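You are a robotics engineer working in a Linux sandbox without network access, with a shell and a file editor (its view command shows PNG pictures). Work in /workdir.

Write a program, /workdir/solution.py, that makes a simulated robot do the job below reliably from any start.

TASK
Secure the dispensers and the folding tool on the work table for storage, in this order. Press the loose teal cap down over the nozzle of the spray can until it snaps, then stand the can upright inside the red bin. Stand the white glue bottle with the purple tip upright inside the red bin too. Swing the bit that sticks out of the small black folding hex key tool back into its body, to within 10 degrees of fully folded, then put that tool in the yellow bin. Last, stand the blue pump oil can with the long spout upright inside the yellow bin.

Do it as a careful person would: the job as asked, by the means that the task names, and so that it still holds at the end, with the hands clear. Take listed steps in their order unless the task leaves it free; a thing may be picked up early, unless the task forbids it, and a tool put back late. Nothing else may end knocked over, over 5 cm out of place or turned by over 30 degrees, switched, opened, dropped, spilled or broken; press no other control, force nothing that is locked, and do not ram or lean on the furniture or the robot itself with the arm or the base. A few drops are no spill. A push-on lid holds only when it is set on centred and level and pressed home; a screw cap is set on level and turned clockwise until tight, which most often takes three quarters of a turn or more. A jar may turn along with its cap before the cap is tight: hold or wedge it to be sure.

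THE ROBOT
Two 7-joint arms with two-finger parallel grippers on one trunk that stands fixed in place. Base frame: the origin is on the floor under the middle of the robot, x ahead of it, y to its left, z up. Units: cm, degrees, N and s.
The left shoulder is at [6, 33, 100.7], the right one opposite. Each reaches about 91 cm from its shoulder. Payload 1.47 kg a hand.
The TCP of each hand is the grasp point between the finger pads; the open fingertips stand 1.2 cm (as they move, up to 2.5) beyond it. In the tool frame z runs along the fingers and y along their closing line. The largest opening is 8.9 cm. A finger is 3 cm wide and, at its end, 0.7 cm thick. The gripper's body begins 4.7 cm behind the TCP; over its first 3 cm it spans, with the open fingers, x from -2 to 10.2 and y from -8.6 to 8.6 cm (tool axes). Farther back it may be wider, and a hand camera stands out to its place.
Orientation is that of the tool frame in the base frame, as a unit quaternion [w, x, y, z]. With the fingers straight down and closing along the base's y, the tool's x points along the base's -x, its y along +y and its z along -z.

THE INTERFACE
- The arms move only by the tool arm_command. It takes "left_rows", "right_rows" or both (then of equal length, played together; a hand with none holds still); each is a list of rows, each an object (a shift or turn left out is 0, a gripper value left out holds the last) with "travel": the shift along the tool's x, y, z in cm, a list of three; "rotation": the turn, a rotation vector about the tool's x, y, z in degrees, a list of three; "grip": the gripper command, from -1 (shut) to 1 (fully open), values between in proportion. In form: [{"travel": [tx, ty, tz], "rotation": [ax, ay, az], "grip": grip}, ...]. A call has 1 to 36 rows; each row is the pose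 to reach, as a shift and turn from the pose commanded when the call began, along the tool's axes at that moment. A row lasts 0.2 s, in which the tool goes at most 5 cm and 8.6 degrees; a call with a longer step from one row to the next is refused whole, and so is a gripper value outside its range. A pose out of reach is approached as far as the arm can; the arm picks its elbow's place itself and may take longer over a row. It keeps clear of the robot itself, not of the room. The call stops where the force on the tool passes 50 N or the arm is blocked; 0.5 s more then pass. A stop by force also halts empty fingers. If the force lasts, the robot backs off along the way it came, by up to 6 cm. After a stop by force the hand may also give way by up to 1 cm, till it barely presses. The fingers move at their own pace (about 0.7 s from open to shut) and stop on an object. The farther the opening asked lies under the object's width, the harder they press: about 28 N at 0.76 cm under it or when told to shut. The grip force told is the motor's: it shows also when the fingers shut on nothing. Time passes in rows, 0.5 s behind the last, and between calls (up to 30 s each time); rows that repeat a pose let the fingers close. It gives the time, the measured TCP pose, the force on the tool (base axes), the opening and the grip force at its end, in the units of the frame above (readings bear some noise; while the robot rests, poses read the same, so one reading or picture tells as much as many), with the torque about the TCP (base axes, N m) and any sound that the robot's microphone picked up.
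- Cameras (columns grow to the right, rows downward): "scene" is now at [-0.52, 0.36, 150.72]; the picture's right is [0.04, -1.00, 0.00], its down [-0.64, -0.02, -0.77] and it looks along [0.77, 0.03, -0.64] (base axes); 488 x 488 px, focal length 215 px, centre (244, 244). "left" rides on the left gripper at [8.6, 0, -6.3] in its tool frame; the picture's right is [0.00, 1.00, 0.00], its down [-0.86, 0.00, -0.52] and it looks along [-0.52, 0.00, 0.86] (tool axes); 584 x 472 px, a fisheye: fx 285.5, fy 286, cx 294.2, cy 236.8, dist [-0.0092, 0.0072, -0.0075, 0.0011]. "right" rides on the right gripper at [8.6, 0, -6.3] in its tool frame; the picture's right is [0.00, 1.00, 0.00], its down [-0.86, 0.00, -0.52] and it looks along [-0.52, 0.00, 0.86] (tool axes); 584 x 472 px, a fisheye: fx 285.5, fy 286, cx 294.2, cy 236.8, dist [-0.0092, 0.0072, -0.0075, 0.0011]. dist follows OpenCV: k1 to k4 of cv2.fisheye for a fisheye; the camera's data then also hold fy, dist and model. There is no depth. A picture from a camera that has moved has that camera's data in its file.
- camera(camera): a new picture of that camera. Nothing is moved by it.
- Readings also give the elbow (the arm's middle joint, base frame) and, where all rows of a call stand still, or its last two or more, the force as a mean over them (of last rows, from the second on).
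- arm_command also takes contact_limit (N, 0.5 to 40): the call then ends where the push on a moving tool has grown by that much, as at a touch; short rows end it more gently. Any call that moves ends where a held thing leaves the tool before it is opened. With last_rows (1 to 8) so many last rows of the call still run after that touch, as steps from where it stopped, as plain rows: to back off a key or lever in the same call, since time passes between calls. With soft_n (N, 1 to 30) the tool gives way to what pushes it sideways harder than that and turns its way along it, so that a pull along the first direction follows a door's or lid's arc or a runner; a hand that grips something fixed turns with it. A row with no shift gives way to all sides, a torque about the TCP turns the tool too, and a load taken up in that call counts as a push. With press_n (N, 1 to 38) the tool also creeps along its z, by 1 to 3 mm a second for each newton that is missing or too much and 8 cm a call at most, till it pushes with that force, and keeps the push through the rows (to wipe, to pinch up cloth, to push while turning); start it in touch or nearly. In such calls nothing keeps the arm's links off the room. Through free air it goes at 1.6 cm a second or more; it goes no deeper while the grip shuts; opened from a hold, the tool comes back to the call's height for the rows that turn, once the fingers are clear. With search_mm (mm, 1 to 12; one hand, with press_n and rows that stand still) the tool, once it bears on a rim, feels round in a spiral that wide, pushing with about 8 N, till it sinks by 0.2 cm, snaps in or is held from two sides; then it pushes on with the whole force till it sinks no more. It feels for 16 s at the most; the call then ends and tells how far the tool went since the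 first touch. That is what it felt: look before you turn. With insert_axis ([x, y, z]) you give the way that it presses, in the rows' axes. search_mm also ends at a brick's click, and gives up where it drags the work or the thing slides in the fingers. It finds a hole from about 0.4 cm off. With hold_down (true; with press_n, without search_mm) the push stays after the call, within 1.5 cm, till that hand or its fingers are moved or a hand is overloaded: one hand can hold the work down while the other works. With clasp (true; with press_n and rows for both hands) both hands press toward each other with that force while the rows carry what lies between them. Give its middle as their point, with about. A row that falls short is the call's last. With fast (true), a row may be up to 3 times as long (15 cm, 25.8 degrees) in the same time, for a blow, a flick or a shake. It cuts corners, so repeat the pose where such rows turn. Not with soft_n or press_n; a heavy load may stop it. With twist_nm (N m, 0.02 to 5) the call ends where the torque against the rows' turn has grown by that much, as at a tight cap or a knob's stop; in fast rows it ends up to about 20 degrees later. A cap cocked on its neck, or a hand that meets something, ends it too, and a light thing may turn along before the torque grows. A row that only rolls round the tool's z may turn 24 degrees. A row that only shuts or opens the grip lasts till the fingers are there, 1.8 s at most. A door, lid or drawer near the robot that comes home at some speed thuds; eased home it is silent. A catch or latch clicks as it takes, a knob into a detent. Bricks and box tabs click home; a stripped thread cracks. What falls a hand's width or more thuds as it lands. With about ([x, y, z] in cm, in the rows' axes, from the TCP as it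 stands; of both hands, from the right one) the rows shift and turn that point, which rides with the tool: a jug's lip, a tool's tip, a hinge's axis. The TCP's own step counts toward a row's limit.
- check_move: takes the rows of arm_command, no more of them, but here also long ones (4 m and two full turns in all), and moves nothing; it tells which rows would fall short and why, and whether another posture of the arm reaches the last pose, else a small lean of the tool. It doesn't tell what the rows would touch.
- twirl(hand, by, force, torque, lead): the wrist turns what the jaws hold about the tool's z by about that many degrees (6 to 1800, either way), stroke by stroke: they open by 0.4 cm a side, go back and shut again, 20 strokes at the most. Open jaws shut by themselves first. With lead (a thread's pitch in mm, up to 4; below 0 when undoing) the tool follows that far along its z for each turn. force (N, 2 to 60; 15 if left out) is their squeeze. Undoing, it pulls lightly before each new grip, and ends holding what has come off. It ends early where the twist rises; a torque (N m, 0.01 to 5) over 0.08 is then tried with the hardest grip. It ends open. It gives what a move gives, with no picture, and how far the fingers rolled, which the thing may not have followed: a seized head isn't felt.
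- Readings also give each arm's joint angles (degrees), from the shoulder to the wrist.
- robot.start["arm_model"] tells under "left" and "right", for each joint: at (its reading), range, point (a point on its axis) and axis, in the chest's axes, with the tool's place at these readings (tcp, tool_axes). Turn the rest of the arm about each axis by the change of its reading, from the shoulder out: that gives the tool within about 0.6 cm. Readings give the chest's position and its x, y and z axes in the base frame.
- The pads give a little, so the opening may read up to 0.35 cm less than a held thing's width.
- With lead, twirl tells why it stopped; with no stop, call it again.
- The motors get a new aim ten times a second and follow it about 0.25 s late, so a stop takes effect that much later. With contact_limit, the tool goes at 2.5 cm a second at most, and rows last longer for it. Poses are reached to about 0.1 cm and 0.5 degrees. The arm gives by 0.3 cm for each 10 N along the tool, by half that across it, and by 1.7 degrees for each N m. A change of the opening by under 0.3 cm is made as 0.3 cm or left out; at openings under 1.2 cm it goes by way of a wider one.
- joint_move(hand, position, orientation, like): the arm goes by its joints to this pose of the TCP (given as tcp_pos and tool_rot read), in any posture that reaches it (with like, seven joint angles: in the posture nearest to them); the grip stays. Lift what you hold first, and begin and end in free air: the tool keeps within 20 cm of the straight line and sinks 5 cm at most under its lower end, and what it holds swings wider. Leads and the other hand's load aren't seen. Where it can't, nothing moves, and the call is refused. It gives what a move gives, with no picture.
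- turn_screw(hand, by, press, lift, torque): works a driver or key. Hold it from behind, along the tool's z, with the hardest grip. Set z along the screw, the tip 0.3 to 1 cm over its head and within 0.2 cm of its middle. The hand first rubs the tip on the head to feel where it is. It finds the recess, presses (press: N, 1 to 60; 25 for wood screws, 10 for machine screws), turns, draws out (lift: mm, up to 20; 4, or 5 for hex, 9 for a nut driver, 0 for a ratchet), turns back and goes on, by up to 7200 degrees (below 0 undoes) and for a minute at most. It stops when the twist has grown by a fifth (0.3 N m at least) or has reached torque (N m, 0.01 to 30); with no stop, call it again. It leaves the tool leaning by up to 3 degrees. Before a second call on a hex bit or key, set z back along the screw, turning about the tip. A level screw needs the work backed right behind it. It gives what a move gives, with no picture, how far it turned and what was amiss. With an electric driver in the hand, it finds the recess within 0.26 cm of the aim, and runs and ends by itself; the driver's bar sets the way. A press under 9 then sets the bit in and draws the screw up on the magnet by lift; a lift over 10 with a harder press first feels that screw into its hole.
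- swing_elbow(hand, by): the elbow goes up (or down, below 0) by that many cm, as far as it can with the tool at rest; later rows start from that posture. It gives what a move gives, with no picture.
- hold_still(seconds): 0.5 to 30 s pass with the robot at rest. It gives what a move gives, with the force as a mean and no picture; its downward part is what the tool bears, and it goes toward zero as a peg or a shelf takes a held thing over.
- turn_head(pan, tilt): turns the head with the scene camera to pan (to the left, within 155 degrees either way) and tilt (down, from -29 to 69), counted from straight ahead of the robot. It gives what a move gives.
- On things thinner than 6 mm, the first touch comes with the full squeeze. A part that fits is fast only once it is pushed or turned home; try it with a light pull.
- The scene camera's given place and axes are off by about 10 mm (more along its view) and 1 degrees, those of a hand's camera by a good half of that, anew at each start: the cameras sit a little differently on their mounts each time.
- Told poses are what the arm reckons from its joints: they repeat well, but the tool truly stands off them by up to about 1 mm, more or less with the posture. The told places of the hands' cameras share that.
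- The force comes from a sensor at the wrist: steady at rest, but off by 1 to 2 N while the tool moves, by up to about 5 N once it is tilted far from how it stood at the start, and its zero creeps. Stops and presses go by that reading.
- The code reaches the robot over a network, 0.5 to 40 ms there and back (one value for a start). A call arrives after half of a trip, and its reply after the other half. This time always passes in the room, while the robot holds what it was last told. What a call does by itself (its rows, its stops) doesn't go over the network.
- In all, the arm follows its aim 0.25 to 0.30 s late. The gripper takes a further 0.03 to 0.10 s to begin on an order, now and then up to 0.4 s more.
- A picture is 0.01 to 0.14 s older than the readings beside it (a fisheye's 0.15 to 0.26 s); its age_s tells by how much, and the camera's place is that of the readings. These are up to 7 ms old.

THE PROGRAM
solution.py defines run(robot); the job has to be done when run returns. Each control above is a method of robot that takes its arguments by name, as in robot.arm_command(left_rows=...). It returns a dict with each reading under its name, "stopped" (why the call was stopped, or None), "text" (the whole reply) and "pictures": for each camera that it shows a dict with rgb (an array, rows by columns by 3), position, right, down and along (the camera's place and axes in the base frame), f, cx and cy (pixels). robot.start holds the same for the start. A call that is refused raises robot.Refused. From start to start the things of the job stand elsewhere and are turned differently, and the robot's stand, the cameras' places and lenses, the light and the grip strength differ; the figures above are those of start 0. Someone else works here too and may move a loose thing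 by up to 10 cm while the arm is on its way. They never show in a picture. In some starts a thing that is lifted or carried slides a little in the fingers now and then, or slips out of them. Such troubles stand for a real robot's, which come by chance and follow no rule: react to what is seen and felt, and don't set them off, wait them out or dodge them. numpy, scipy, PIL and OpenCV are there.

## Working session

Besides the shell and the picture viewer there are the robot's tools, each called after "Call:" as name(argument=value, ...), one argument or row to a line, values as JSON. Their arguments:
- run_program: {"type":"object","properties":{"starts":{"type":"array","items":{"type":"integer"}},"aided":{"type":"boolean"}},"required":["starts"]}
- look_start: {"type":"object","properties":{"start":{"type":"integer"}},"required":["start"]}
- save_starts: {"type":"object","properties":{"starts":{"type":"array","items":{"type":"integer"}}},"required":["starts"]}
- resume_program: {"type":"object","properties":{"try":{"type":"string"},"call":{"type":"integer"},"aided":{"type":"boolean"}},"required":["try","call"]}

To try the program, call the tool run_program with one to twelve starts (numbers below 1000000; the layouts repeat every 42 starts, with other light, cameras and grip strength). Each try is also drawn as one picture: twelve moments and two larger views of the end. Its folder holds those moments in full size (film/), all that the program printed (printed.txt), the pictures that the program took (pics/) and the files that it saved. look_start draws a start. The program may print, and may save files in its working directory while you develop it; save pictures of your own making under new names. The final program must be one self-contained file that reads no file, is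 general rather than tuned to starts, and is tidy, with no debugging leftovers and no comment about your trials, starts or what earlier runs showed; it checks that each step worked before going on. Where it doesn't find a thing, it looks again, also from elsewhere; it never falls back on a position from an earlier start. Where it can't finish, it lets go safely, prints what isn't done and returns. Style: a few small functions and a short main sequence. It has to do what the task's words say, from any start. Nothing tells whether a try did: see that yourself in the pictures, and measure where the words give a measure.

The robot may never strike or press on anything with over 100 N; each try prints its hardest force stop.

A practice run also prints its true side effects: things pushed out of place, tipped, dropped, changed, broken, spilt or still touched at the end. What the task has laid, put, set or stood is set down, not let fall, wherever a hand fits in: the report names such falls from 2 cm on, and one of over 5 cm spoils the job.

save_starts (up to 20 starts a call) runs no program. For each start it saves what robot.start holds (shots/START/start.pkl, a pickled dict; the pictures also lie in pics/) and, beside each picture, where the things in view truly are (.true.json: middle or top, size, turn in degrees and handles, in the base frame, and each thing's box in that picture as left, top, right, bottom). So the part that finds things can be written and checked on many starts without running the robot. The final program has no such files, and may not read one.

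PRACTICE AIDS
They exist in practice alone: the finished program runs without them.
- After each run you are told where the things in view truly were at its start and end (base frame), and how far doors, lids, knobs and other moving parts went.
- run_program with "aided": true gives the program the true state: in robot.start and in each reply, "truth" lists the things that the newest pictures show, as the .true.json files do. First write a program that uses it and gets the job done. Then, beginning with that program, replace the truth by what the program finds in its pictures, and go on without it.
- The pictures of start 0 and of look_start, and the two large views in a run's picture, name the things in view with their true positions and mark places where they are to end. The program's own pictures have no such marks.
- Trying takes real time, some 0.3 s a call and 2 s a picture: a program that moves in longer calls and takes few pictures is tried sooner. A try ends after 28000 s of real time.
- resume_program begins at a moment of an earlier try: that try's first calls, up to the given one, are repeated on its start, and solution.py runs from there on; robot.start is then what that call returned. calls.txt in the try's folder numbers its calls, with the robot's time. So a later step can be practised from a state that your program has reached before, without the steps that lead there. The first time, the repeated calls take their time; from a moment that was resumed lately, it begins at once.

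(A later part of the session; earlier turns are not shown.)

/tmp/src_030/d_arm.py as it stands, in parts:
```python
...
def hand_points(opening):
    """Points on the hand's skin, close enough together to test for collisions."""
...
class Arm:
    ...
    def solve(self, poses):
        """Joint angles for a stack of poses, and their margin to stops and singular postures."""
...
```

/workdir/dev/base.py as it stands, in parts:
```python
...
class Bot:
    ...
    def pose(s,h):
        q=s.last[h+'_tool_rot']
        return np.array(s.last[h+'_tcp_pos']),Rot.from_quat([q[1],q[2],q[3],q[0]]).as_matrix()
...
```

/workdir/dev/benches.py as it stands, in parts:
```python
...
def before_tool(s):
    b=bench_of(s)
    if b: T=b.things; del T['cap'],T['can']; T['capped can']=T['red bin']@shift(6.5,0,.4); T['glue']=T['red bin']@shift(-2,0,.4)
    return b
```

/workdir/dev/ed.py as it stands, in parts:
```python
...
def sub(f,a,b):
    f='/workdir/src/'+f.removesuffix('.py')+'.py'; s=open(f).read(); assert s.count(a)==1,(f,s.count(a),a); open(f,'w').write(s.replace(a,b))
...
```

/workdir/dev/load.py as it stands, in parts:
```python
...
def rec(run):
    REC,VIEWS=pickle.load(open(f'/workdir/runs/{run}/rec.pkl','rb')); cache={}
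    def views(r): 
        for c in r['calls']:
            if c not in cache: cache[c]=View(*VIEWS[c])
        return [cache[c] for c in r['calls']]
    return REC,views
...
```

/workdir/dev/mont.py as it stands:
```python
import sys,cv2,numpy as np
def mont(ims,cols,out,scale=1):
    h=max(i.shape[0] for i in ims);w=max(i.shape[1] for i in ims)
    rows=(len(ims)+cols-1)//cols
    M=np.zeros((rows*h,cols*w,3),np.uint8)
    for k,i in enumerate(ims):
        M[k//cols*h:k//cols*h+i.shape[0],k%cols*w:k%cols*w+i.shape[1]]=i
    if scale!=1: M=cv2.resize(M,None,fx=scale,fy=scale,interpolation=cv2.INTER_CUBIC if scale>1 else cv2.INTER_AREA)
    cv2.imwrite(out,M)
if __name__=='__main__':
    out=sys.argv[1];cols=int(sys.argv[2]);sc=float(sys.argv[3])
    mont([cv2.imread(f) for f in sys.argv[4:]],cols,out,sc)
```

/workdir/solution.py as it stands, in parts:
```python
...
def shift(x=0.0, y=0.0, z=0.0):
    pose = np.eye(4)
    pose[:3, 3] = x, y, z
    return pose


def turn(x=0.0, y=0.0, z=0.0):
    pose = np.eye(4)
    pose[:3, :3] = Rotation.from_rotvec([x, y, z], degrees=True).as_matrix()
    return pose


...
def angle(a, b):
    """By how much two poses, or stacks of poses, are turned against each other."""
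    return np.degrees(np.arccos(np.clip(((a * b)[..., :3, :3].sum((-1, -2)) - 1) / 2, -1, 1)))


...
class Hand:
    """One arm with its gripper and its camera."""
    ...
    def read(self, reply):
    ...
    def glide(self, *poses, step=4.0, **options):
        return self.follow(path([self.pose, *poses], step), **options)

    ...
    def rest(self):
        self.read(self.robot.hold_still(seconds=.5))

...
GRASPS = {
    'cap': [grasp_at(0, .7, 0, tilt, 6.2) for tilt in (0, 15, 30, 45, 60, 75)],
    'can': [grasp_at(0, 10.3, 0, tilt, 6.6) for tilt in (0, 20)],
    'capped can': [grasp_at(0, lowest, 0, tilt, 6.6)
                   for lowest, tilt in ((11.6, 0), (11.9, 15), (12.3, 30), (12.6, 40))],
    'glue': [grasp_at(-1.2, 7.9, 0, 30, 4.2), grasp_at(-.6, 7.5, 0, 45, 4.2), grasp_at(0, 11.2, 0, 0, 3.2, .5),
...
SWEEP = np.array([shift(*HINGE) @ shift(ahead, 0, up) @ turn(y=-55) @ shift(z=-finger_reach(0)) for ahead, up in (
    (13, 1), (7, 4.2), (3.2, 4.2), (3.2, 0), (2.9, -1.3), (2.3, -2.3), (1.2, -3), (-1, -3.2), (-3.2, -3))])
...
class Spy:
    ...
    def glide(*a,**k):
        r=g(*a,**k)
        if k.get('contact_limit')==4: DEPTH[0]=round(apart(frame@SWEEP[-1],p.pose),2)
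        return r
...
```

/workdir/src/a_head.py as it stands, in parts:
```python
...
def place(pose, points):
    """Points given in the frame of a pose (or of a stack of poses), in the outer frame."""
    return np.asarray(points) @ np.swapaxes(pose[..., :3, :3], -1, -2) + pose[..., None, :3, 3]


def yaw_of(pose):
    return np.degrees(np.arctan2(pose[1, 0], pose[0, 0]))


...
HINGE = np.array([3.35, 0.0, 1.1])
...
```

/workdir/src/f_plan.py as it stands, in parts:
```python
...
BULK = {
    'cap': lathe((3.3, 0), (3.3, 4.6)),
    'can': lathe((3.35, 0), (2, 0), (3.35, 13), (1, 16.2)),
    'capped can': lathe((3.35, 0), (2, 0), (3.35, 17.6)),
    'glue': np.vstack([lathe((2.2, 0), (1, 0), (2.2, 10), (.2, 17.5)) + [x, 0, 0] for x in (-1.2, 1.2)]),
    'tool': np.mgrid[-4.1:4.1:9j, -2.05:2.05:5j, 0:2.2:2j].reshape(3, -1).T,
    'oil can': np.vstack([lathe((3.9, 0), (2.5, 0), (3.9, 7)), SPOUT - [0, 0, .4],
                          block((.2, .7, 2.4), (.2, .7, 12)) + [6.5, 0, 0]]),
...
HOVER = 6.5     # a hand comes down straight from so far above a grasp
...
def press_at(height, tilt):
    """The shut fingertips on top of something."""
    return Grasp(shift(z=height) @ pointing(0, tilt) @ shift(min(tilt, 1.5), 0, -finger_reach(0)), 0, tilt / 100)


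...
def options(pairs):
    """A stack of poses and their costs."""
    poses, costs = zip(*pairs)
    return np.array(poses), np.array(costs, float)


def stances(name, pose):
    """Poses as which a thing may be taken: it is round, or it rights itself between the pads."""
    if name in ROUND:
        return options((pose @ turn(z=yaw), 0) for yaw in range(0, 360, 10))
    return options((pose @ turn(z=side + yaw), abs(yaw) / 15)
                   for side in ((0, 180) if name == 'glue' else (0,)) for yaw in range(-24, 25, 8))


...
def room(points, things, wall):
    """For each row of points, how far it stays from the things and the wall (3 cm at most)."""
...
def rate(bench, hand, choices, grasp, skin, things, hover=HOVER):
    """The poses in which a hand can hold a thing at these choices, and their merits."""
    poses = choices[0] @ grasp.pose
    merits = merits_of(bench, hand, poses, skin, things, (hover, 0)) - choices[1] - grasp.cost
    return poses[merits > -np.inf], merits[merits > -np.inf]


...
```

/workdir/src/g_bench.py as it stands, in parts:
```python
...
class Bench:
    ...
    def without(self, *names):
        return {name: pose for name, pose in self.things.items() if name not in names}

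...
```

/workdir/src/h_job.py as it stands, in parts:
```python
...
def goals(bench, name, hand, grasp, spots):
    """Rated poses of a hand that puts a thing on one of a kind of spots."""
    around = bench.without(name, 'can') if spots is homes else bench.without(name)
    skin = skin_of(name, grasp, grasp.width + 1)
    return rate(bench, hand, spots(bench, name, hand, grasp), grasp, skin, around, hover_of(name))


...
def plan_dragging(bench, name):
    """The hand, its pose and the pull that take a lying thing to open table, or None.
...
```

View /workdir/runs/032_start5/film.png

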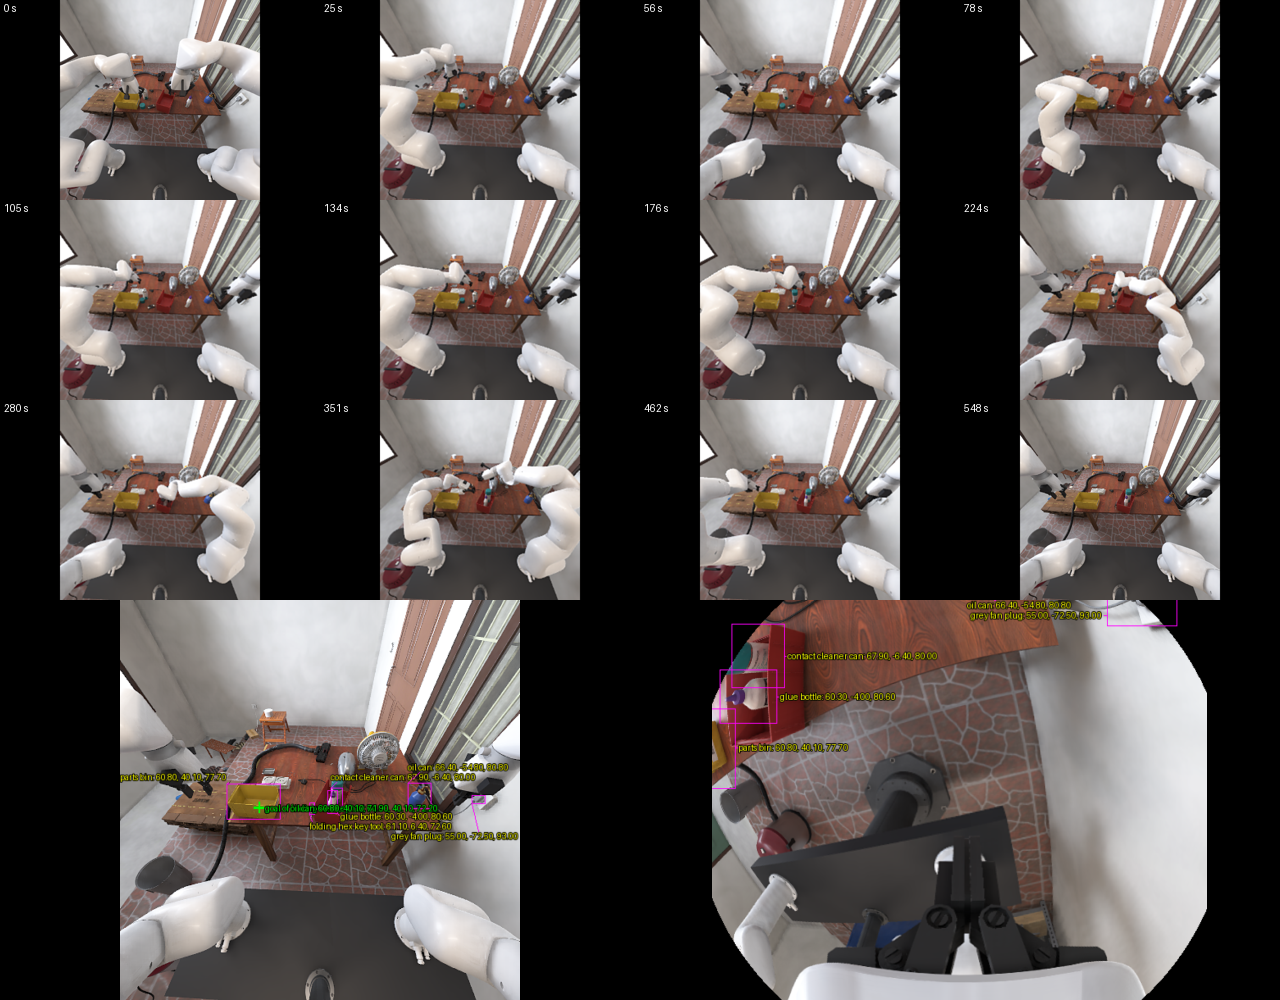

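```bash
cd /workdir; grep -h -E 'sweep at|fold (True|False)|let_go tool|folding|thud' runs/032_start*/log.txt | cut -c1-150; sed -n 240,256p runs/032_start5/calls.txt | cut -c1-250; grep -E '^\[(24|25)[0-9] ' runs/032_start5/log.txt | cut -c1-160
```

```text
[170 233s] plan tool folding left grasp [5] gap 1.2 (1s)
[183 266s]   sweep at [70.  12.  90.1] pitch 68 yaw -105
[189 287s] fold True bit 0.0 keys [0.1, 0.1, 0.1, 0.1, 0.1] depth [np.float64(1.67)] (0s)
[191 294s]   let_go tool w 4.07 z 0.01 at [73.4  12.76]
[217 336s]   let_go tool w 4.07 z 0.13 at [64.4  41.98]
[173 244s] plan tool folding left grasp [7] gap 3.0 (4s)
[187 284s]   sweep at [64.   12.   83.74] pitch 68 yaw -90
[193 305s] fold True bit 0.0 keys [0.1, 0.1, 0.1, 0.1, 0.1] depth [np.float64(1.54)] (0s)
[195 311s]   let_go tool w 4.09 z 0.35 at [64.4   9.71]
[221 353s]   let_go tool w 4.13 z 0.19 at [60.01 44.26]
[170 230s] plan tool folding left grasp [5] gap 3.0 (3s)
[183 264s]   sweep at [67.   12.   83.34] pitch 68 yaw -90
[189 284s] fold True bit 0.0 keys [0.1, 0.1, 0.1, 0.1, 0.1] depth [np.float64(1.87)] (0s)
[191 290s]   let_go tool w 4.1 z 0.02 at [67.11  9.7 ]
[220 335s]   let_go tool w 4.13 z 0.17 at [67.15 43.3 ]
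[109 147s]   !! arm_command stopped in row 6 (left hand): the held thing left the tool;  thud
[315 498s] plan tool folding right grasp [5] gap 3.0 (7s)
[329 537s]   sweep at [49.   15.   83.92] pitch 68 yaw 105
[335 557s] fold True bit 0.0 keys [0.1, 0.1, 0.1, 0.1, 0.1] depth [np.float64(1.91)] (0s)
[337 564s]   let_go tool w 4.07 z 0.0 at [49.38  8.37]
[367 609s]   let_go tool w 4.12 z 0.23 at [44.82 36.62]
[170 232s] plan tool folding left grasp [7] gap 3.0 (2s)
[183 268s]   sweep at [64.   18.   84.32] pitch 68 yaw -105
[189 288s] fold True bit 0.0 keys [0.1, 0.1, 0.1, 0.1, 0.1] depth [np.float64(1.76)] (0s)
[191 297s]   let_go tool w 4.09 z 0.01 at [67.39 11.44]
[220 339s]   let_go tool w 4.09 z 0.2 at [69.45 38.22]
[211 286s] plan tool folding left grasp [7] gap 3.0 (4s)
[225 327s]   sweep at [49.   15.   84.27] pitch 68 yaw -75
[231 348s] fold True bit 0.0 keys [0.1, 0.1, 0.1, 0.1, 0.1] depth [np.float64(1.81)] (0s)
[233 354s]   let_go tool w 4.1 z 0.01 at [49.  18.8]
[262 400s]   let_go tool w 4.1 z 0.13 at [34.51 53.57]
[174 230s] plan tool folding left grasp [7] gap 2.1 (5s)
[187 270s]   sweep at [61.    9.   80.27] pitch 68 yaw -90
[193 290s] fold True bit 0.0 keys [0.1, 0.1, 0.1, 0.1, 0.1] depth [np.float64(1.81)] (0s)
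[195 296s]   let_go tool w 4.12 z -0.0 at [58.1  18.73]
[224 339s]   let_go tool w 4.12 z 0.11 at [51.52 54.44]
[180 235s] plan tool folding left grasp [7] gap 3.0 (4s)
[194 277s]   sweep at [70.   18.   87.15] pitch 57 yaw -105
[200 297s] fold True bit 0.0 keys [0.1, 0.1, 0.1, 0.1, 0.1] depth [np.float64(2.06)] (0s)
[202 304s]   let_go tool w 4.07 z 0.01 at [58.35 27.56]
[231 347s]   let_go tool w 4.12 z 0.17 at [50.5  46.54]
[178 254s] plan tool folding left grasp [7] gap 3.0 (2s)
[187 272s]   !! arm_command stopped in row 5 (left hand): the held thing left the tool;  thud
[188 273s]   let_go tool w 0.0 z 9.51 at [82.01 18.67]
[202 289s] plan tool folding left grasp [7] gap 3.0 (1s)
[215 322s]   sweep at [70.   21.   86.15] pitch 68 yaw -105
[221 343s] fold True bit 0.0 keys [7.5, 8.3, 8.6, 8.9, 8.9] depth [np.float64(1.59)] (0s)
[223 349s]   let_go tool w 4.08 z 0.31 at [70.43 24.68]
[252 393s]   let_go tool w 4.08 z 0.0 at [72.27 43.33]
[173 230s] plan tool folding right grasp [7] gap 1.1 (5s)
[187 269s]   sweep at [46.   15.   82.98] pitch 57 yaw 105
[193 290s] fold True bit 0.3 keys [0.1, 0.1, 0.1, 0.1, 0.1] depth [np.float64(1.73)] (0s)
[195 297s]   let_go tool w 4.11 z 0.05 at [46.41 14.44]
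[225 342s]   let_go tool w 4.11 z 0.15 at [40.72 48.68]
[67 84s]   !! arm_command stopped in row 8 (left hand): the held thing left the tool;  thud
[232 314s] plan tool folding left grasp [4] gap 1.8 (4s)
[245 350s]   sweep at [67.    9.   89.55] pitch 68 yaw -105
[251 372s] fold False bit 180.0 keys [0.0, 0.0, 0.0, 0.0, 0.7] depth [np.float64(2.93)] (0s)
[253 378s]   let_go tool w 4.08 z 1.29 at [70.41  9.66]
[267 395s] plan tool folding left grasp [4] gap 2.2 (1s)
[280 430s]   sweep at [67.    9.   89.55] pitch 68 yaw -105
[286 451s] fold False bit 180.0 keys [0.0, 0.0, 0.0, 0.6, 4.7] depth [np.float64(2.83)] (0s)
[288 456s]   let_go tool w 4.08 z 1.65 at [70.36  9.57]
[302 472s] plan tool folding left grasp [4] gap 1.7 (1s)
[315 506s]   sweep at [67.    9.   89.55] pitch 68 yaw -105
[321 527s] fold False bit 180.0 keys [0.1, 0.1, 0.1, 0.7, 9.8] depth [np.float64(2.98)] (0s)
[322 529s]   !! arm_command stopped in row 4 (left hand): the held thing left the tool;  thud
[323 530s]   let_go tool w 0.0 z 19.28 at [68.46 11.25]
[337 544s] plan tool folding NONE (0s)
[172 227s] plan tool folding right grasp [7] gap 3.0 (5s)
[182 248s]   let_go tool w 0.0 z 2.75 at [46.8  18.75]
[197 265s] plan tool folding right grasp [7] gap 3.0 (5s)
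[211 304s]   sweep at [46.   15.   87.19] pitch 45 yaw 105
[217 325s] fold True bit 0.0 keys [2.1, 1.6, 2.7, 0.3, 1.5] depth [np.float64(1.8)] (0s)
[219 331s]   let_go tool w 4.1 z 0.04 at [49.46 14.41]
[249 375s]   let_go tool w 4.07 z 0.19 at [44.62 50.62]
240 331.6 s arm_command
241 335.9 s arm_command
242 337.9 s arm_command
243 341.9 s arm_command
244 344.0 s joint_move
245 350.5 s arm_command
246 359.7 s arm_command
247 361.1 s arm_command
248 364.7 s arm_command
249 367.4 s arm_command
250 368.9 s arm_command
251 371.9 s joint_move
252 376.4 s arm_command
253 378.4 s arm_command
254 379.4 s arm_command
255 382.3 s arm_command
256 385.8 s joint_move
[240 332s]   hold tool l w 4.13 F [ 0.1  0.2 -1.7] z 2.73
[240 332s] pick l [56.9  13.77 76.96] w 4.13 F [ 0.1  0.2 -1.7] q [ 22  30  -1 111   1  39 136] (0s)
[240 332s]   way tool rows 16 high 8 top 16 x 9/23/17 m 19
[241 336s]   hold tool l w 4.08 F [ 0.9  1.1 -1.2] z 2.85
[241 336s] carry l [67.3   9.71 77.08] w 4.08 F [ 0.9  1.1 -1.2] q [16 50  6 77 -6 54 99] (0s)
[242 338s]   way tool rows 16 high 16 top 22 x 17/17/17 m 32
[243 342s]   hold tool l w 4.08 F [ 0.7  0.2 -3.9] z 15.74
[243 342s] carry l [67.71 11.6  89.97] w 4.08 F [ 0.7  0.2 -3.9] q [-18  60  32  64  39  81  65] (0s)
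[245 350s]   sweep at [67.    9.   89.55] pitch 68 yaw -105
[251 372s]   hold tool l w 4.08 F [ 0.7  0.2 -3.9] z 15.74
[251 372s] fold False bit 180.0 keys [0.0, 0.0, 0.0, 0.0, 0.7] depth [np.float64(2.93)] (0s)
[251 372s]   way tool rows 15 high 10 top 23 x 17/20/20 m 22
[252 376s]   hold tool l w 4.08 F [ 0.5  0.1 -1.8] z 2.87
[252 376s] carry l [70.44  9.64 77.1 ] w 4.08 F [ 0.5  0.1 -1.8] q [17 57  5 64 -5 59 82] (0s)
[253 378s]   hold tool l w 4.08 F [ 0.9 -0.4 -0.2] z 1.31
[253 378s]   let_go tool w 4.08 z 1.29 at [70.41  9.66]
[255 382s] set_down True l [69.52  9.95 98.3 ] w 5.15 F [ 0.4  0.  -0.2] q [18 49  4 42 -3 89 81] (0s)
[255 382s] put_aside  (0s)
```

```bash
cd /workdir; ls runs/032_start5/film runs/032_start5/ | head -40; cat dev/tool_only.py; cat dev/benches.py
```

```text
runs/032_start5/:
calls.txt
film
film.png
log.txt
pics
printed.txt
rec.pkl
solution.py

runs/032_start5/film:
00_0s.png
01_25s.png
02_56s.png
03_78s.png
04_105s.png
05_134s.png
06_176s.png
07_224s.png
08_280s.png
09_351s.png
10_462s.png
11_548s.png

# experiment: the tool alone
def _run(robot):
    b=Bench(robot); b.survey()
    try: stow_tool(b)
    except Trouble as e: print('trouble',e)
    clear_hands(b)
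exec(open('/workdir/dev/load.py').read())
import os
class R: start=pickle.load(open('/workdir/shots/1/start.pkl','rb'))
def bench_of(s):
    """the bench after the survey of a start"""
    f=f'/tmp/bench_{s}.pkl'; b=Bench(R)
    if not os.path.exists(f):
        runs=[d for d in sorted(glob.glob(f'/workdir/runs/0[23]*_start{s}')) if os.path.exists(d+'/rec.pkl')]
        if not runs: return None
        REC,views=rec(runs[-1].split('/')[-1]); r=REC[0]; b.height=H=r['height']; b.area=r['area']; b.wall=b.area[2]-7; b.things={r['name']:r['pose'] for r in REC[:7]}
        V=views(r); x,y=GRID.transpose(2,0,1); b.clutter,b.free=b.measure_clutter(V),b.free_spots(share(V,'wood',np.dstack([x,y,0*x+H]))>.35)
        pickle.dump({k:v for k,v in vars(b).items() if k!='hands'},open(f,'wb'))
    vars(b).update(pickle.load(open(f,'rb'))); return b
def before_tool(s):
    b=bench_of(s)
    if b: T=b.things; del T['cap'],T['can']; T['capped can']=T['red bin']@shift(6.5,0,.4); T['glue']=T['red bin']@shift(-2,0,.4)
    return b
```

```bash
cd /workdir; cat src/*.py > solution.py; cat >> solution.py <<'EOF'

from PIL import Image
def run(robot):
    L,R=Hand(robot,'left'),Hand(robot,'right')
    frame=L.pose@np.linalg.inv(GRASPS['tool'][4].pose)
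    print('frame',frame.round(2)); print('R',R.pose.round(2), R.reply['right_joint angles'])
    nominal=shift(67,9,89.55)@turn(z=-105)@turn(y=-68)
    way=nominal@SWEEP
    print('ready',(np.linalg.inv(nominal)@R.pose).round(2), (np.linalg.inv(nominal)@frame).round(2))
    for k,p in enumerate(way[1:]):
        st=R.glide(p,step=.7,contact_limit=8); R.rest(); L.read(R.reply)
        print(k,st,(np.linalg.inv(p)@R.pose)[:3,3].round(2),round(angle(p,R.pose),1),R.force,L.force,R.reply['left_ft_torque'],R.reply.get('truth') and [t['now'] for t in R.reply['truth'] if t['name'].startswith('fold-out')])
        if k in (1,2,4,7):
            for c in ('left','right'):
                Image.fromarray(robot.camera(camera=c)['pictures'][c]['rgb']).save(f'{c}{k}.png')
EOF
```

```text
(no output)
```

Call:
resume_program(
  try="032_start5",
  call=245,
  aided=true,
)

```text
start 5: the program ran to its end; ended at 374 s after 24 calls; force stops 0; side effects: multitool is still touched; picture: runs/033_start5/film.png
truly, at the start (base frame, cm): contact cleaner can middle [71.8, 21.6, 79.6], turned -24.0 degrees; parts bin top [61.9, -3.9, 71.9], turned 71.0 degrees; glue bottle middle [61.4, -29.6, 80.2], turned 142.0 degrees; folding hex key tool middle [57.3, 13.0, 72.6], turned -153.0 degrees; parts bin middle [60.8, 40.1, 77.7], turned -3.0 degrees; oil can middle [66.4, -54.8, 80.8], turned -16.0 degrees; lid middle [57.0, 23.0, 73.8], turned 90.0 degrees; six millimetre hex key middle [55.8, 14.6, 72.7], turned to 0.0 degrees (shut 0.0, open 180.0); parts bin middle [61.9, -3.9, 77.7], turned 71.0 degrees
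truly, at the end (base frame, cm): contact cleaner can middle [68.0, -6.2, 80.0], turned -28.0 degrees; glue bottle middle [60.4, -3.7, 80.6], turned 161.0 degrees; fold-out cross-head bit middle [67.5, 11.1, 95.3], turned to 180.0 degrees (shut 0.0, open 180.0); folding hex key tool middle [67.4, 10.2, 90.1], turned 165.0 degrees; parts bin middle [60.8, 40.1, 77.7], turned -3.0 degrees; oil can middle [66.4, -54.8, 80.8], turned -16.0 degrees; two millimetre hex key middle [68.4, 10.3, 92.2], turned to 0.0 degrees (shut 0.0, open 180.0); three millimetre hex key middle [66.6, 10.8, 92.2], turned to 0.0 degrees (shut 0.0, open 180.0); five millimetre hex key middle [67.6, 9.8, 88.0], turned to 0.0 degrees (shut 0.0, open 180.0); six millimetre hex key middle [66.7, 10.1, 88.0], turned to 0.0 degrees (shut 0.0, open 180.0); four millimetre hex key middle [68.2, 9.7, 88.0], turned to 0.0 degrees (shut 0.0, open 180.0); lid middle [68.0, -6.2, 87.3], turned 54.0 degrees; parts bin middle [61.8, -4.0, 77.7], turned 71.0 degrees; black hand vacuum plug middle [84.5, 15.0, 73.4], turned -25.0 degrees; hand vacuum cord middle [82.6, -12.5, 72.1]; silver hand vacuum middle [93.4, -14.3, 79.7], turned 85.0 degrees
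truly, parts that move: six millimetre hex key turns from 0 (shut) to 180 (open) degrees: 0 at the start, 0 to 0 on the way, 0 at the end; fan rotor turns from 0 (shut) to 360 (open) degrees: -0 at the start, -0 to -0 on the way, -0 at the end; fold-out cross-head bit turns from 0 (shut) to 180 (open) degrees: 180 at the start, 180 to 180 on the way, 180 at the end; two millimetre hex key turns from 0 (shut) to 180 (open) degrees: 0 at the start, 0 to 0 on the way, 0 at the end; three millimetre hex key turns from 0 (shut) to 180 (open) degrees: 0 at the start, 0 to 0 on the way, 0 at the end; five millimetre hex key turns from 0 (shut) to 180 (open) degrees: 0 at the start, 0 to 0 on the way, 0 at the end; four millimetre hex key turns from 0 (shut) to 180 (open) degrees: 0 at the start, 0 to 0 on the way, 0 at the end
frame [[-0.09  0.97  0.24 67.  ]
 [-0.36 -0.26  0.89  8.93]
 [ 0.93 -0.    0.38 89.58]
 [ 0.    0.    0.    1.  ]]
R [[  0.14   0.97   0.21  65.38]
 [  0.53  -0.26   0.81   2.94]
 [  0.84  -0.    -0.55 106.87]
 [  0.     0.     0.     1.  ]] [16.8, 21.1, 5.3, 91.1, 62.7, 47.3, -90.5]
ready [[ 0.57 -0.   -0.82 18.41]
 [-0.    1.   -0.    0.  ]
 [ 0.82  0.    0.57  0.67]
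 [ 0.    0.    0.    1.  ]] [[ 1.   -0.    0.    0.05]
 [ 0.    1.    0.    0.01]
 [-0.   -0.    1.   -0.05]
 [ 0.    0.    0.    1.  ]]
0 None [ 0.08  0.08 -0.02] 0.1 [-1.2  0.6 -0.4] [ 0.7  0.2 -3.8] [-0.3, 0.14, -0.09] []
1 None [ 0.02  0.01 -0.05] 0.1 [-1.2 -0.3  0.5] [ 0.6  0.9 -4.6] [-0.38, 0.13, -0.1] []
2 None [-0.06  0.04  0.05] 0.4 [-1.5  1.  -0.5] [ 1.   0.  -4.1] [-0.33, 0.16, -0.12] [180.0]
3 None [ 0.04 -0.06  0.03] 0.1 [-1.4  1.1 -0.3] [ 0.9  0.1 -3.9] [-0.31, 0.15, -0.12] [180.0]
4 None [-0.01  0.    0.  ] 0.4 [-1.3  0.9 -0.3] [ 1.   0.2 -4. ] [-0.33, 0.16, -0.12] [180.0]
5 None [ 0.02  0.01 -0.01] 0.2 [-1.5  1.  -0.4] [ 0.9  0.1 -3.9] [-0.31, 0.15, -0.12] [180.0]
6 None [0.   0.01 0.01] 0.2 [-1.5  0.9 -0.3] [ 1.   0.  -3.9] [-0.31, 0.15, -0.13] [180.0]
7 None [ 0.01 -0.04 -0.02] 0.4 [-1.7  0.8 -0.1] [ 0.9  0.1 -3.9] [-0.31, 0.15, -0.11] [180.0]
```

```bash
cd /workdir; cat dev/load.py; cat > dev/t_oil.py <<'EOF'
exec(open('/workdir/dev/benches.py').read())
import sys
for s in map(int,sys.argv[1:]):
    b=before_tool(s); T=b.things; T['tool']=T['yellow bin']@shift(5,0,.4)@turn(z=90)
    if s==14: T['oil can']=shift(79.63,-54.76,71.6)@turn(z=65)
    print(s,b.area,T['oil can'][:3,3])
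    h=b.hands[1]
    for k,g in enumerate(GRASPS['oil can']):
        st=rate(b,h,stances('oil can',T['oil can']),g,hand_points(g.width+2),b.without('oil can'))
        go=goals(b,'oil can',h,g,spare_spots)
        P=stances('oil can',T['oil can'])[0]@g.pose
        print(' ',k,len(st[0]),len(go[0]),h.arm.solve(P)[1].max().round(1),h.arm.solve(shift(z=HOVER)@P)[1].max().round(1))
EOF
python dev/t_oil.py 14 26
```

```text
exec(open('/workdir/dev/x.py').read())
from mont import mont
def survey(s):
    S,AT=pickle.load(open(f'/workdir/runs/009_start{s}/S.pkl','rb')); T=truthpose(AT)
    V=[]
    for h in ('left','right'):
        vs=[View(x,np.zeros(6),8.9) for x in S if x['hand']==h]
        calibrate(vs); V+=vs
    return V,T
def rectify(v,P,xr,zr,res=.05):
    x,z=np.meshgrid(np.arange(*xr,res),np.arange(*zr,res)[::-1])
    pts=place(P,np.dstack([x,0*x,z]))
    im=(sample(v.rgb,v.project(pts))[...,::-1]*255).astype(np.uint8).copy()
    for k in range(int(xr[0]),int(xr[1])+1):
        if k%2==0: cv2.line(im,(int((k-xr[0])/res),0),(int((k-xr[0])/res),6 if k else 20),(255,255,255))
    for k in range(int(zr[0]),int(zr[1])+1):
        if k%2==0: cv2.line(im,(0,int((zr[1]-k)/res)),(6 if k else 20,int((zr[1]-k)/res)),(255,255,255))
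    return im
def rec(run):
    REC,VIEWS=pickle.load(open(f'/workdir/runs/{run}/rec.pkl','rb')); cache={}
    def views(r): 
        for c in r['calls']:
            if c not in cache: cache[c]=View(*VIEWS[c])
        return [cache[c] for c in r['calls']]
    return REC,views
def u8(x):
    x=np.clip(x,0,1)*255
    return (x[...,::-1] if x.ndim==3 else np.dstack([x]*3)).astype(np.uint8).copy()
14 (np.float64(50.0), np.float64(105.0), np.float64(-71.0), 70) [ 79.63 -54.76  71.6 ]
  0 0 33 -99.0 -99.0
  1 0 64 -99.0 -99.0
  2 1 104 17.5 6.8
  3 0 32 -99.0 -99.0
  4 0 47 -99.0 -99.0
  5 0 90 -99.0 -99.0
  6 0 102 -99.0 -99.0
  7 0 105 -99.0 -99.0
  8 0 78 -99.0 -99.0
26 (np.float64(55.0), np.float64(110.0), np.float64(-65.0), 70) [ 83.78 -42.77  71.45]
  0 0 46 -99.0 -99.0
  1 0 56 -99.0 -99.0
  2 0 80 -99.0 -99.0
  3 0 44 -99.0 -99.0
  4 0 49 -99.0 -99.0
  5 6 70 27.5 29.9
  6 6 74 29.9 30.2
  7 7 79 28.8 33.6
  8 6 67 34.0 36.6
```

```bash
cd /workdir; cat > dev/t_oil2.py <<'EOF'
exec(open('/workdir/dev/benches.py').read())
REC,views=rec('032_start14')
r=[r for r in REC if r['name']=='oil can' and 'pose' in r][-1]
b=before_tool(14); T=b.things; T['tool']=T['yellow bin']@shift(5,0,.4)@turn(z=90); T['oil can']=r['pose']; print(r['pose'].round(2), r['true'].round(2))
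h=b.hands[1]
for k in (1,2):
  g=GRASPS['oil can'][k]
  for yaw in (-16,-24,-32,-40):
    P=(T['oil can']@turn(z=yaw)@g.pose)[None]
    print(k,yaw,h.arm.solve(P)[1].round(1),h.arm.solve(shift(z=HOVER)@P)[1].round(1),h.arm.solve(P)[0].round())
EOF
python dev/t_oil2.py; grep -h -A3 'plan oil can' runs/02*_start14/log.txt | cut -c1-170 | head -30; grep -n 'def facing' -B2 -A22 src/b_view.py | head -60
```

```text
[[  0.42  -0.91   0.    79.63]
 [  0.91   0.42  -0.03 -54.76]
 [  0.02   0.01   1.    71.6 ]
 [  0.     0.     0.     1.  ]] [[  0.41  -0.91   0.    79.78]
 [  0.91   0.41   0.   -55.05]
 [  0.     0.     1.    71.5 ]
 [  0.     0.     0.     1.  ]]
1 -16 [-99.] [-99.] [[-23.  69.   0.  28.  15.  79. -74.]]
1 -24 [-99.] [-99.] [[-22.  70.   0.  26.  15.  78. -65.]]
1 -32 [-99.] [-99.] [[-22.  68.   0.  30.  14.  74. -58.]]
1 -40 [2.5] [-99.] [[-21.  66.   0.  32.  13.  72. -49.]]
2 -16 [-99.] [-99.] [[-27.  76.   0.  17.  30.  81. -79.]]
2 -24 [12.6] [-7.4] [[-26.  62.   0.  43.  31.  67. -77.]]
2 -32 [25.2] [18.2] [[-24.  55.   0.  55.  32.  57. -72.]]
2 -40 [33.4] [28.2] [[-23.  51.   0.  63.  31.  50. -65.]]
318-
319-
320:def facing(name, pose, views):
321-    """How well the views agree with the way that a thing is turned."""
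322-    if 'tool' in name:
323-        return bit_sign(views, pose) + key_sign(views, pose, -2.6) + key_sign(views, pose, -1)
324-    if name == 'oil can':
325-        return share(views, 'brass', place(pose, np.linspace(SPOUT[:-1], SPOUT[1:], 4))).mean()
326-    if name == 'glue':
327-        ends, sides = share(views, 'pale', place(pose, [block((2.7, .7, 9.3)), block((.7, 2.7, 9.3))]))
328-        return (ends - sides).mean()
329-    return np.mean([front_sign(view, pose, name.split()[0]) for view in views])
330-
331-
332-def rolled(name, pose, views):
333-    """A pose turned about its own axis to where it suits the views best."""
334-    return max((pose @ turn(z=yaw) for yaw in range(0, 360, 2)), key=lambda trial: facing(name, trial, views))
335-
336-
337-def recognise(name, views, height, area, taken, expected=None):
338-    """A thing's pose in the views, and the share of its outline that they show there."""
339-    def kept(pose):
340-        return 0 if expected is None else .05 * (angle(pose, expected) < 45) + .1 * (apart(pose, expected) < 2)
341-
342-    def best(guesses):
```

```bash
cd /workdir; cat dev/t_fold.py; cat dev/ed.py; python - <<'EOF'
exec(open('dev/ed.py').read())
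sub('src/f_plan.py',"""    'tool': np.mgrid[-4.1:4.1:9j, -2.05:2.05:5j, 0:2.2:2j].reshape(3, -1).T,
""","""    'tool': np.vstack([np.mgrid[-4.1:4.1:9j, -2.05:2.05:5j, 0:2.2:2j].reshape(3, -1).T,
                       np.linspace(HINGE, HINGE + [4.7, 0, 0], 4)]),
""")
sub('src/f_plan.py',"""    return options((pose @ turn(z=side + yaw), abs(yaw) / 15)
                   for side in ((0, 180) if name == 'glue' else (0,)) for yaw in range(-24, 25, 8))
""","""    most = 32 if name == 'oil can' else 24
    return options((pose @ turn(z=side + yaw), abs(yaw) / 15)
                   for side in ((0, 180) if name == 'glue' else (0,)) for yaw in range(-most, most + 1, 8))
""")
EOF
grep -n "BULK\[" src/*.py | cut -c1-150
```

```text
exec(open('/workdir/dev/benches.py').read())
up=bool(int(sys.argv[1])); spots=functools.partial(folding_spots,upturned=up); G=TAIL_GRASPS if up else GRASPS['tool']
def H(b,h,p): return height_of(b,type('H',(),dict(pose=p,load=h.load)))
for s in map(int,sys.argv[2:]):
    b=before_tool(s)
    if not b: continue
    T=b.things; t=time.time(); p=plan(b,'tool',spots,G); t=time.time()-t
    if not p:
        print(s,'no plan',T['tool'][:2,3],round(yaw_of(T['tool'])),end=' -> '); sp=spots if up else spare_spots; h,g,pose=plan(b,'tool',sp); h.load='tool',g; h.pose=pose
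        T['tool']=best_goal(b,h,sp)@np.linalg.inv(g.pose); p=plan(b,'tool',spots,G)
        print(T['tool'][:2,3],round(yaw_of(T['tool'])))
        if not p: continue
    h,g,pose=p; h.load='tool',g; h.pose=shift(z=LOW)@pose; o=b.other(h); spot=best_goal(b,h,spots)
    F,c=tipped_up(b,h,g,spot[None]@np.linalg.inv(g.pose),up); F=F[0]; hold=F@g.pose; frame=F@upper_side(up)
    r0=way_to(b,h,shift(z=LOW)@spot); z0=max(H(b,h,p) for p in r0); m0=h.arm.solve(r0)[1].min(); h.pose=r0[-1]
    rows=way_to(b,h,hold); z=[H(b,h,p) for p in rows]; m1=h.arm.solve(rows)[1].min()
    h.pose=hold; end=best_goal(b,h,spare_spots); rows2=way_to(b,h,shift(z=LOW)@end); T['tool']=end@np.linalg.inv(g.pose); p2=plan(b,'tool',homes)
    print(f'{s:2d}',h.side[0],f"g{[k for k,x in enumerate(G) if x is g][0]} | rows {len(r0):2d} z {z0:2.0f} m {m0:2.0f} | at {F[0,3]-b.area[0]:2.0f},{F[1,3]:2.0f} low {z[-1]:2.0f} max {max(z):2.0f} pitch {np.degrees(np.arcsin(F[2,0])):2.0f} yaw {np.degrees(np.arctan2(-F[0,1],F[1,1])):4.0f} m {h.arm.solve(hold[None])[1][0]:2.0f} {o.arm.solve(frame@SWEEP)[1].min():2.0f} rows {len(rows):2d} m {m1:2.0f} | rows {len(rows2):2d} z {max(H(b,h,p) for p in rows2):2.0f} m {h.arm.solve(rows2)[1].min():2.0f} {t:.0f}s home {p2 and p2[0].side}",flush=True)
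import sys
def sub(f,a,b):
    f='/workdir/src/'+f.removesuffix('.py')+'.py'; s=open(f).read(); assert s.count(a)==1,(f,s.count(a),a); open(f,'w').write(s.replace(a,b))
def between(f,a,z,b):
    f='/workdir/src/'+f.removesuffix('.py')+'.py'; s=open(f).read(); i=s.index(a); j=s.index(z,i+1) if z else len(s); open(f,'w').write(s[:i]+b+s[j:])
src/b_view.py:205:    dice, (colour, first), foot = np.random.default_rng(0), OUTLINES[name][0], BULK[name][:48:3]
src/f_plan.py:172:    frame, floor = leaning(pose), max(floor, place(pose, BULK[name][:48])[:, 2].min())
src/f_plan.py:177:        way[1:, 2, 3] += floor + .5 - place(way[1:], BULK[name])[..., 2].min(1)
src/f_plan.py:183:    return np.vstack([hand_points(opening), place(np.linalg.inv(grasp.pose), BULK[name])])
src/h_job.py:91:    return place(hand.pose @ np.linalg.inv(hand.load[1].pose), BULK[hand.load[0]])[:, 2].min() - bench.height
src/h_job.py:147:    gaps, inset = room(place(ways[:, 2:], BULK[name]), around, bench.wall), ways[:, -1, 0, 3] - bench.area[0]
src/h_job.py:230:        views.append(hand.look(place(np.linalg.inv(grasp.pose), BULK[name])))
src/h_job.py:276:    body = place(pose, BULK[name])
src/h_job.py:423:    skin = np.vstack([BULK['tool'], place(grasp.pose, hand_points(4.1)[::5]), *place(pushes, hand_points(0)[::5])])Traceback (most recent call last):
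  File "<stdin>", line 2, in <module>
  File "<string>", line 3, in sub
FileNotFoundError: [Errno 2] No such file or directory: '/workdir/src/src/f_plan.py'
```

```bash
cd /workdir; python - <<'EOF'
exec(open('dev/ed.py').read())
sub('f_plan.py',"""    'tool': np.mgrid[-4.1:4.1:9j, -2.05:2.05:5j, 0:2.2:2j].reshape(3, -1).T,
""","""    'tool': np.vstack([np.mgrid[-4.1:4.1:9j, -2.05:2.05:5j, 0:2.2:2j].reshape(3, -1).T,
                       np.linspace(HINGE, HINGE + [4.7, 0, 0], 4)]),
""")
sub('f_plan.py',"""    return options((pose @ turn(z=side + yaw), abs(yaw) / 15)
                   for side in ((0, 180) if name == 'glue' else (0,)) for yaw in range(-24, 25, 8))
""","""    most = 32 if name == 'oil can' else 24
    return options((pose @ turn(z=side + yaw), abs(yaw) / 15)
                   for side in ((0, 180) if name == 'glue' else (0,)) for yaw in range(-most, most + 1, 8))
""")
EOF
cat > dev/t_drag5.py <<'EOF'
exec(open('/workdir/dev/benches.py').read())
REC,views=rec('032_start5')
b=before_tool(5); T=b.things
for r in REC:
    if 'pose' in r and r['name'] in T and r['q']>.55: T[r['name']]=r['pose']
for k,v in T.items(): print(k,v[:3,3],round(yaw_of(v)))
print(room(place(T['tool'],BULK['tool']),b.without('tool'),b.wall), b.area)
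print(plan_dragging(b,'tool'))
pose=T['tool']; name='tool'; around=b.without(name)
body = place(pose, BULK[name]); middle = body.mean(0); foot = shift(*middle[:2]) @ turn(z=yaw_of(pose) + 90); top = min(body[:, 2].max(), middle[2] + 4)
for hand in b.hands:
  for tilt in (0,15,30,45):
    poses = np.array([foot @ turn(z=180)@ shift(.6) @ turn(z=yaw) @ press_at(top, tilt).pose for yaw in range(0, 360, 30)])
    print(hand.side,tilt,room(place(poses,hand_points(0)),around,b.wall).round(1),hand.arm.solve(poses)[1].round())
EOF
python dev/t_drag5.py
```

```text
red bin [62.   -4.   71.45] -19
yellow bin [60.63 39.88 71.45] -93
oil can [ 69.1  -55.81  71.45] -18
glue [60.61 -3.73 71.85] -19
tool [60.98  6.44 71.45] 167
capped can [68.19 -6.18 71.85] 0
0.0 (np.float64(50.0), np.float64(105.0), np.float64(-66.0), 70)
None
left 0 [ 0.   0.   0.   0.   0.   0.  -2.1 -1.7  0.   0.   0.   0. ] [35. 35. 10.  4. 34. 35. 35. 35. 35. 35. 35. 35.]
left 15 [-0.1 -0.1  0.   0.   0.   0.  -0.3  0.   0.   0.   0.   0. ] [44. 30.  6.  2. 26. 46. 34. 22. 13. 12. 20. 32.]
left 30 [-2.4 -1.9 -0.9  0.   0.   0.   0.   0.   0.   0.   0.  -1.1] [ 44.  23. -99. -99.  18.  41.  39.  18.  -3.  -6.  14.  36.]
left 45 [-3.3 -2.8 -3.1  0.   0.   0.1  0.2  0.2  0.   0.   0.  -1.7] [ 36. -99. -99. -99. -99.  28.  43.  26. -19. -30.  20.  44.]
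right 0 [ 0.   0.   0.   0.   0.   0.  -2.1 -1.7  0.   0.   0.   0. ] [30. 30. 30. 30. 11.  3. 30. 30. 30. 30. 30. 30.]
right 15 [-0.1 -0.1  0.   0.   0.   0.  -0.3  0.   0.   0.   0.   0. ] [ 28.  28.  29.   9. -99. -99.  -2.  24.  31.  30.  23.  21.]
right 30 [-2.4 -1.9 -0.9  0.   0.   0.   0.   0.   0.   0.   0.  -1.1] [ 18.  30.  12. -99. -99. -99. -99. -99.  30.  24.   2.  -2.]
right 45 [-3.3 -2.8 -3.1  0.   0.   0.1  0.2  0.2  0.   0.   0.  -1.7] [ 21.  31. -99. -99. -99. -99. -99. -99.  29.  28.   1. -14.]
```

```bash
cd /workdir; sed -i 's/foot @ turn(z=180)@ shift(.6)/foot @ turn(z=B)@ shift(O)/; s/^for hand in b.hands:/for B,O in ((0,.6),(180,.6),(180,1.2)):\n hand=b.hands[0]; print(B,O,(foot@turn(z=B))[:2,0])\n if 1:/' dev/t_drag5.py; python dev/t_drag5.py | tail -15
```

```text
0 0.6 [-0.22 -0.98]
left 0 [-2.1 -2.1 -0.3  0.   0.   0.   0.  -0.1  0.   0.   0.   0. ] [36. 36. 36. 36. 36. 36. 36. 36.  8.  6. 36. 36.]
left 15 [-1.1 -0.5  0.   0.   0.  -0.2 -1.1 -1.1 -0.4  0.   0.   0. ] [34. 22. 13. 12. 21. 32. 45. 30.  5.  3. 27. 46.]
left 30 [ 0.   0.   0.   0.   0.  -1.9 -3.1 -2.5 -1.6  0.   0.   0. ] [ 39.  17.  -3.  -5.  15.  37.  44.  20. -99. -99.  17.  42.]
left 45 [ 0.   0.   0.   0.   0.  -2.3 -3.2 -3.3 -3.2  0.   0.   0. ] [ 44.  25. -20. -27.  22.  44.  33. -99. -99. -99. -99.  29.]
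180 0.6 [0.22 0.98]
left 0 [ 0.   0.   0.   0.   0.   0.  -2.1 -1.7  0.   0.   0.   0. ] [35. 35. 10.  4. 34. 35. 35. 35. 35. 35. 35. 35.]
left 15 [-0.1 -0.1  0.   0.   0.   0.  -0.3  0.   0.   0.   0.   0. ] [44. 30.  6.  2. 26. 46. 34. 22. 13. 12. 20. 32.]
left 30 [-2.4 -1.9 -0.9  0.   0.   0.   0.   0.   0.   0.   0.  -1.1] [ 44.  23. -99. -99.  18.  41.  39.  18.  -3.  -6.  14.  36.]
left 45 [-3.3 -2.8 -3.1  0.   0.   0.1  0.2  0.2  0.   0.   0.  -1.7] [ 36. -99. -99. -99. -99.  28.  43.  26. -19. -30.  20.  44.]
180 1.2 [0.22 0.98]
left 0 [ 0.   0.   0.   0.   0.   0.  -2.1 -1.3  0.   0.   0.   0. ] [35. 35. 10.  4. 34. 35. 35. 35. 35. 35. 35. 35.]
left 15 [0. 0. 0. 0. 0. 0. 0. 0. 0. 0. 0. 0.] [43. 31.  7.  2. 26. 46. 34. 22. 13. 12. 20. 31.]
left 30 [-2.1 -1.5 -0.6  0.   0.   0.3  0.3  0.   0.   0.   0.  -0.8] [ 44.  25. -99. -99.  18.  41.  39.  18.  -2.  -6.  14.  35.]
left 45 [-3.2 -3.3 -2.7  0.   0.1  0.7  0.7  0.8  0.   0.   0.  -1.4] [ 37. -99. -99. -99. -99.  28.  43.  27. -18. -31.  19.  44.]
```

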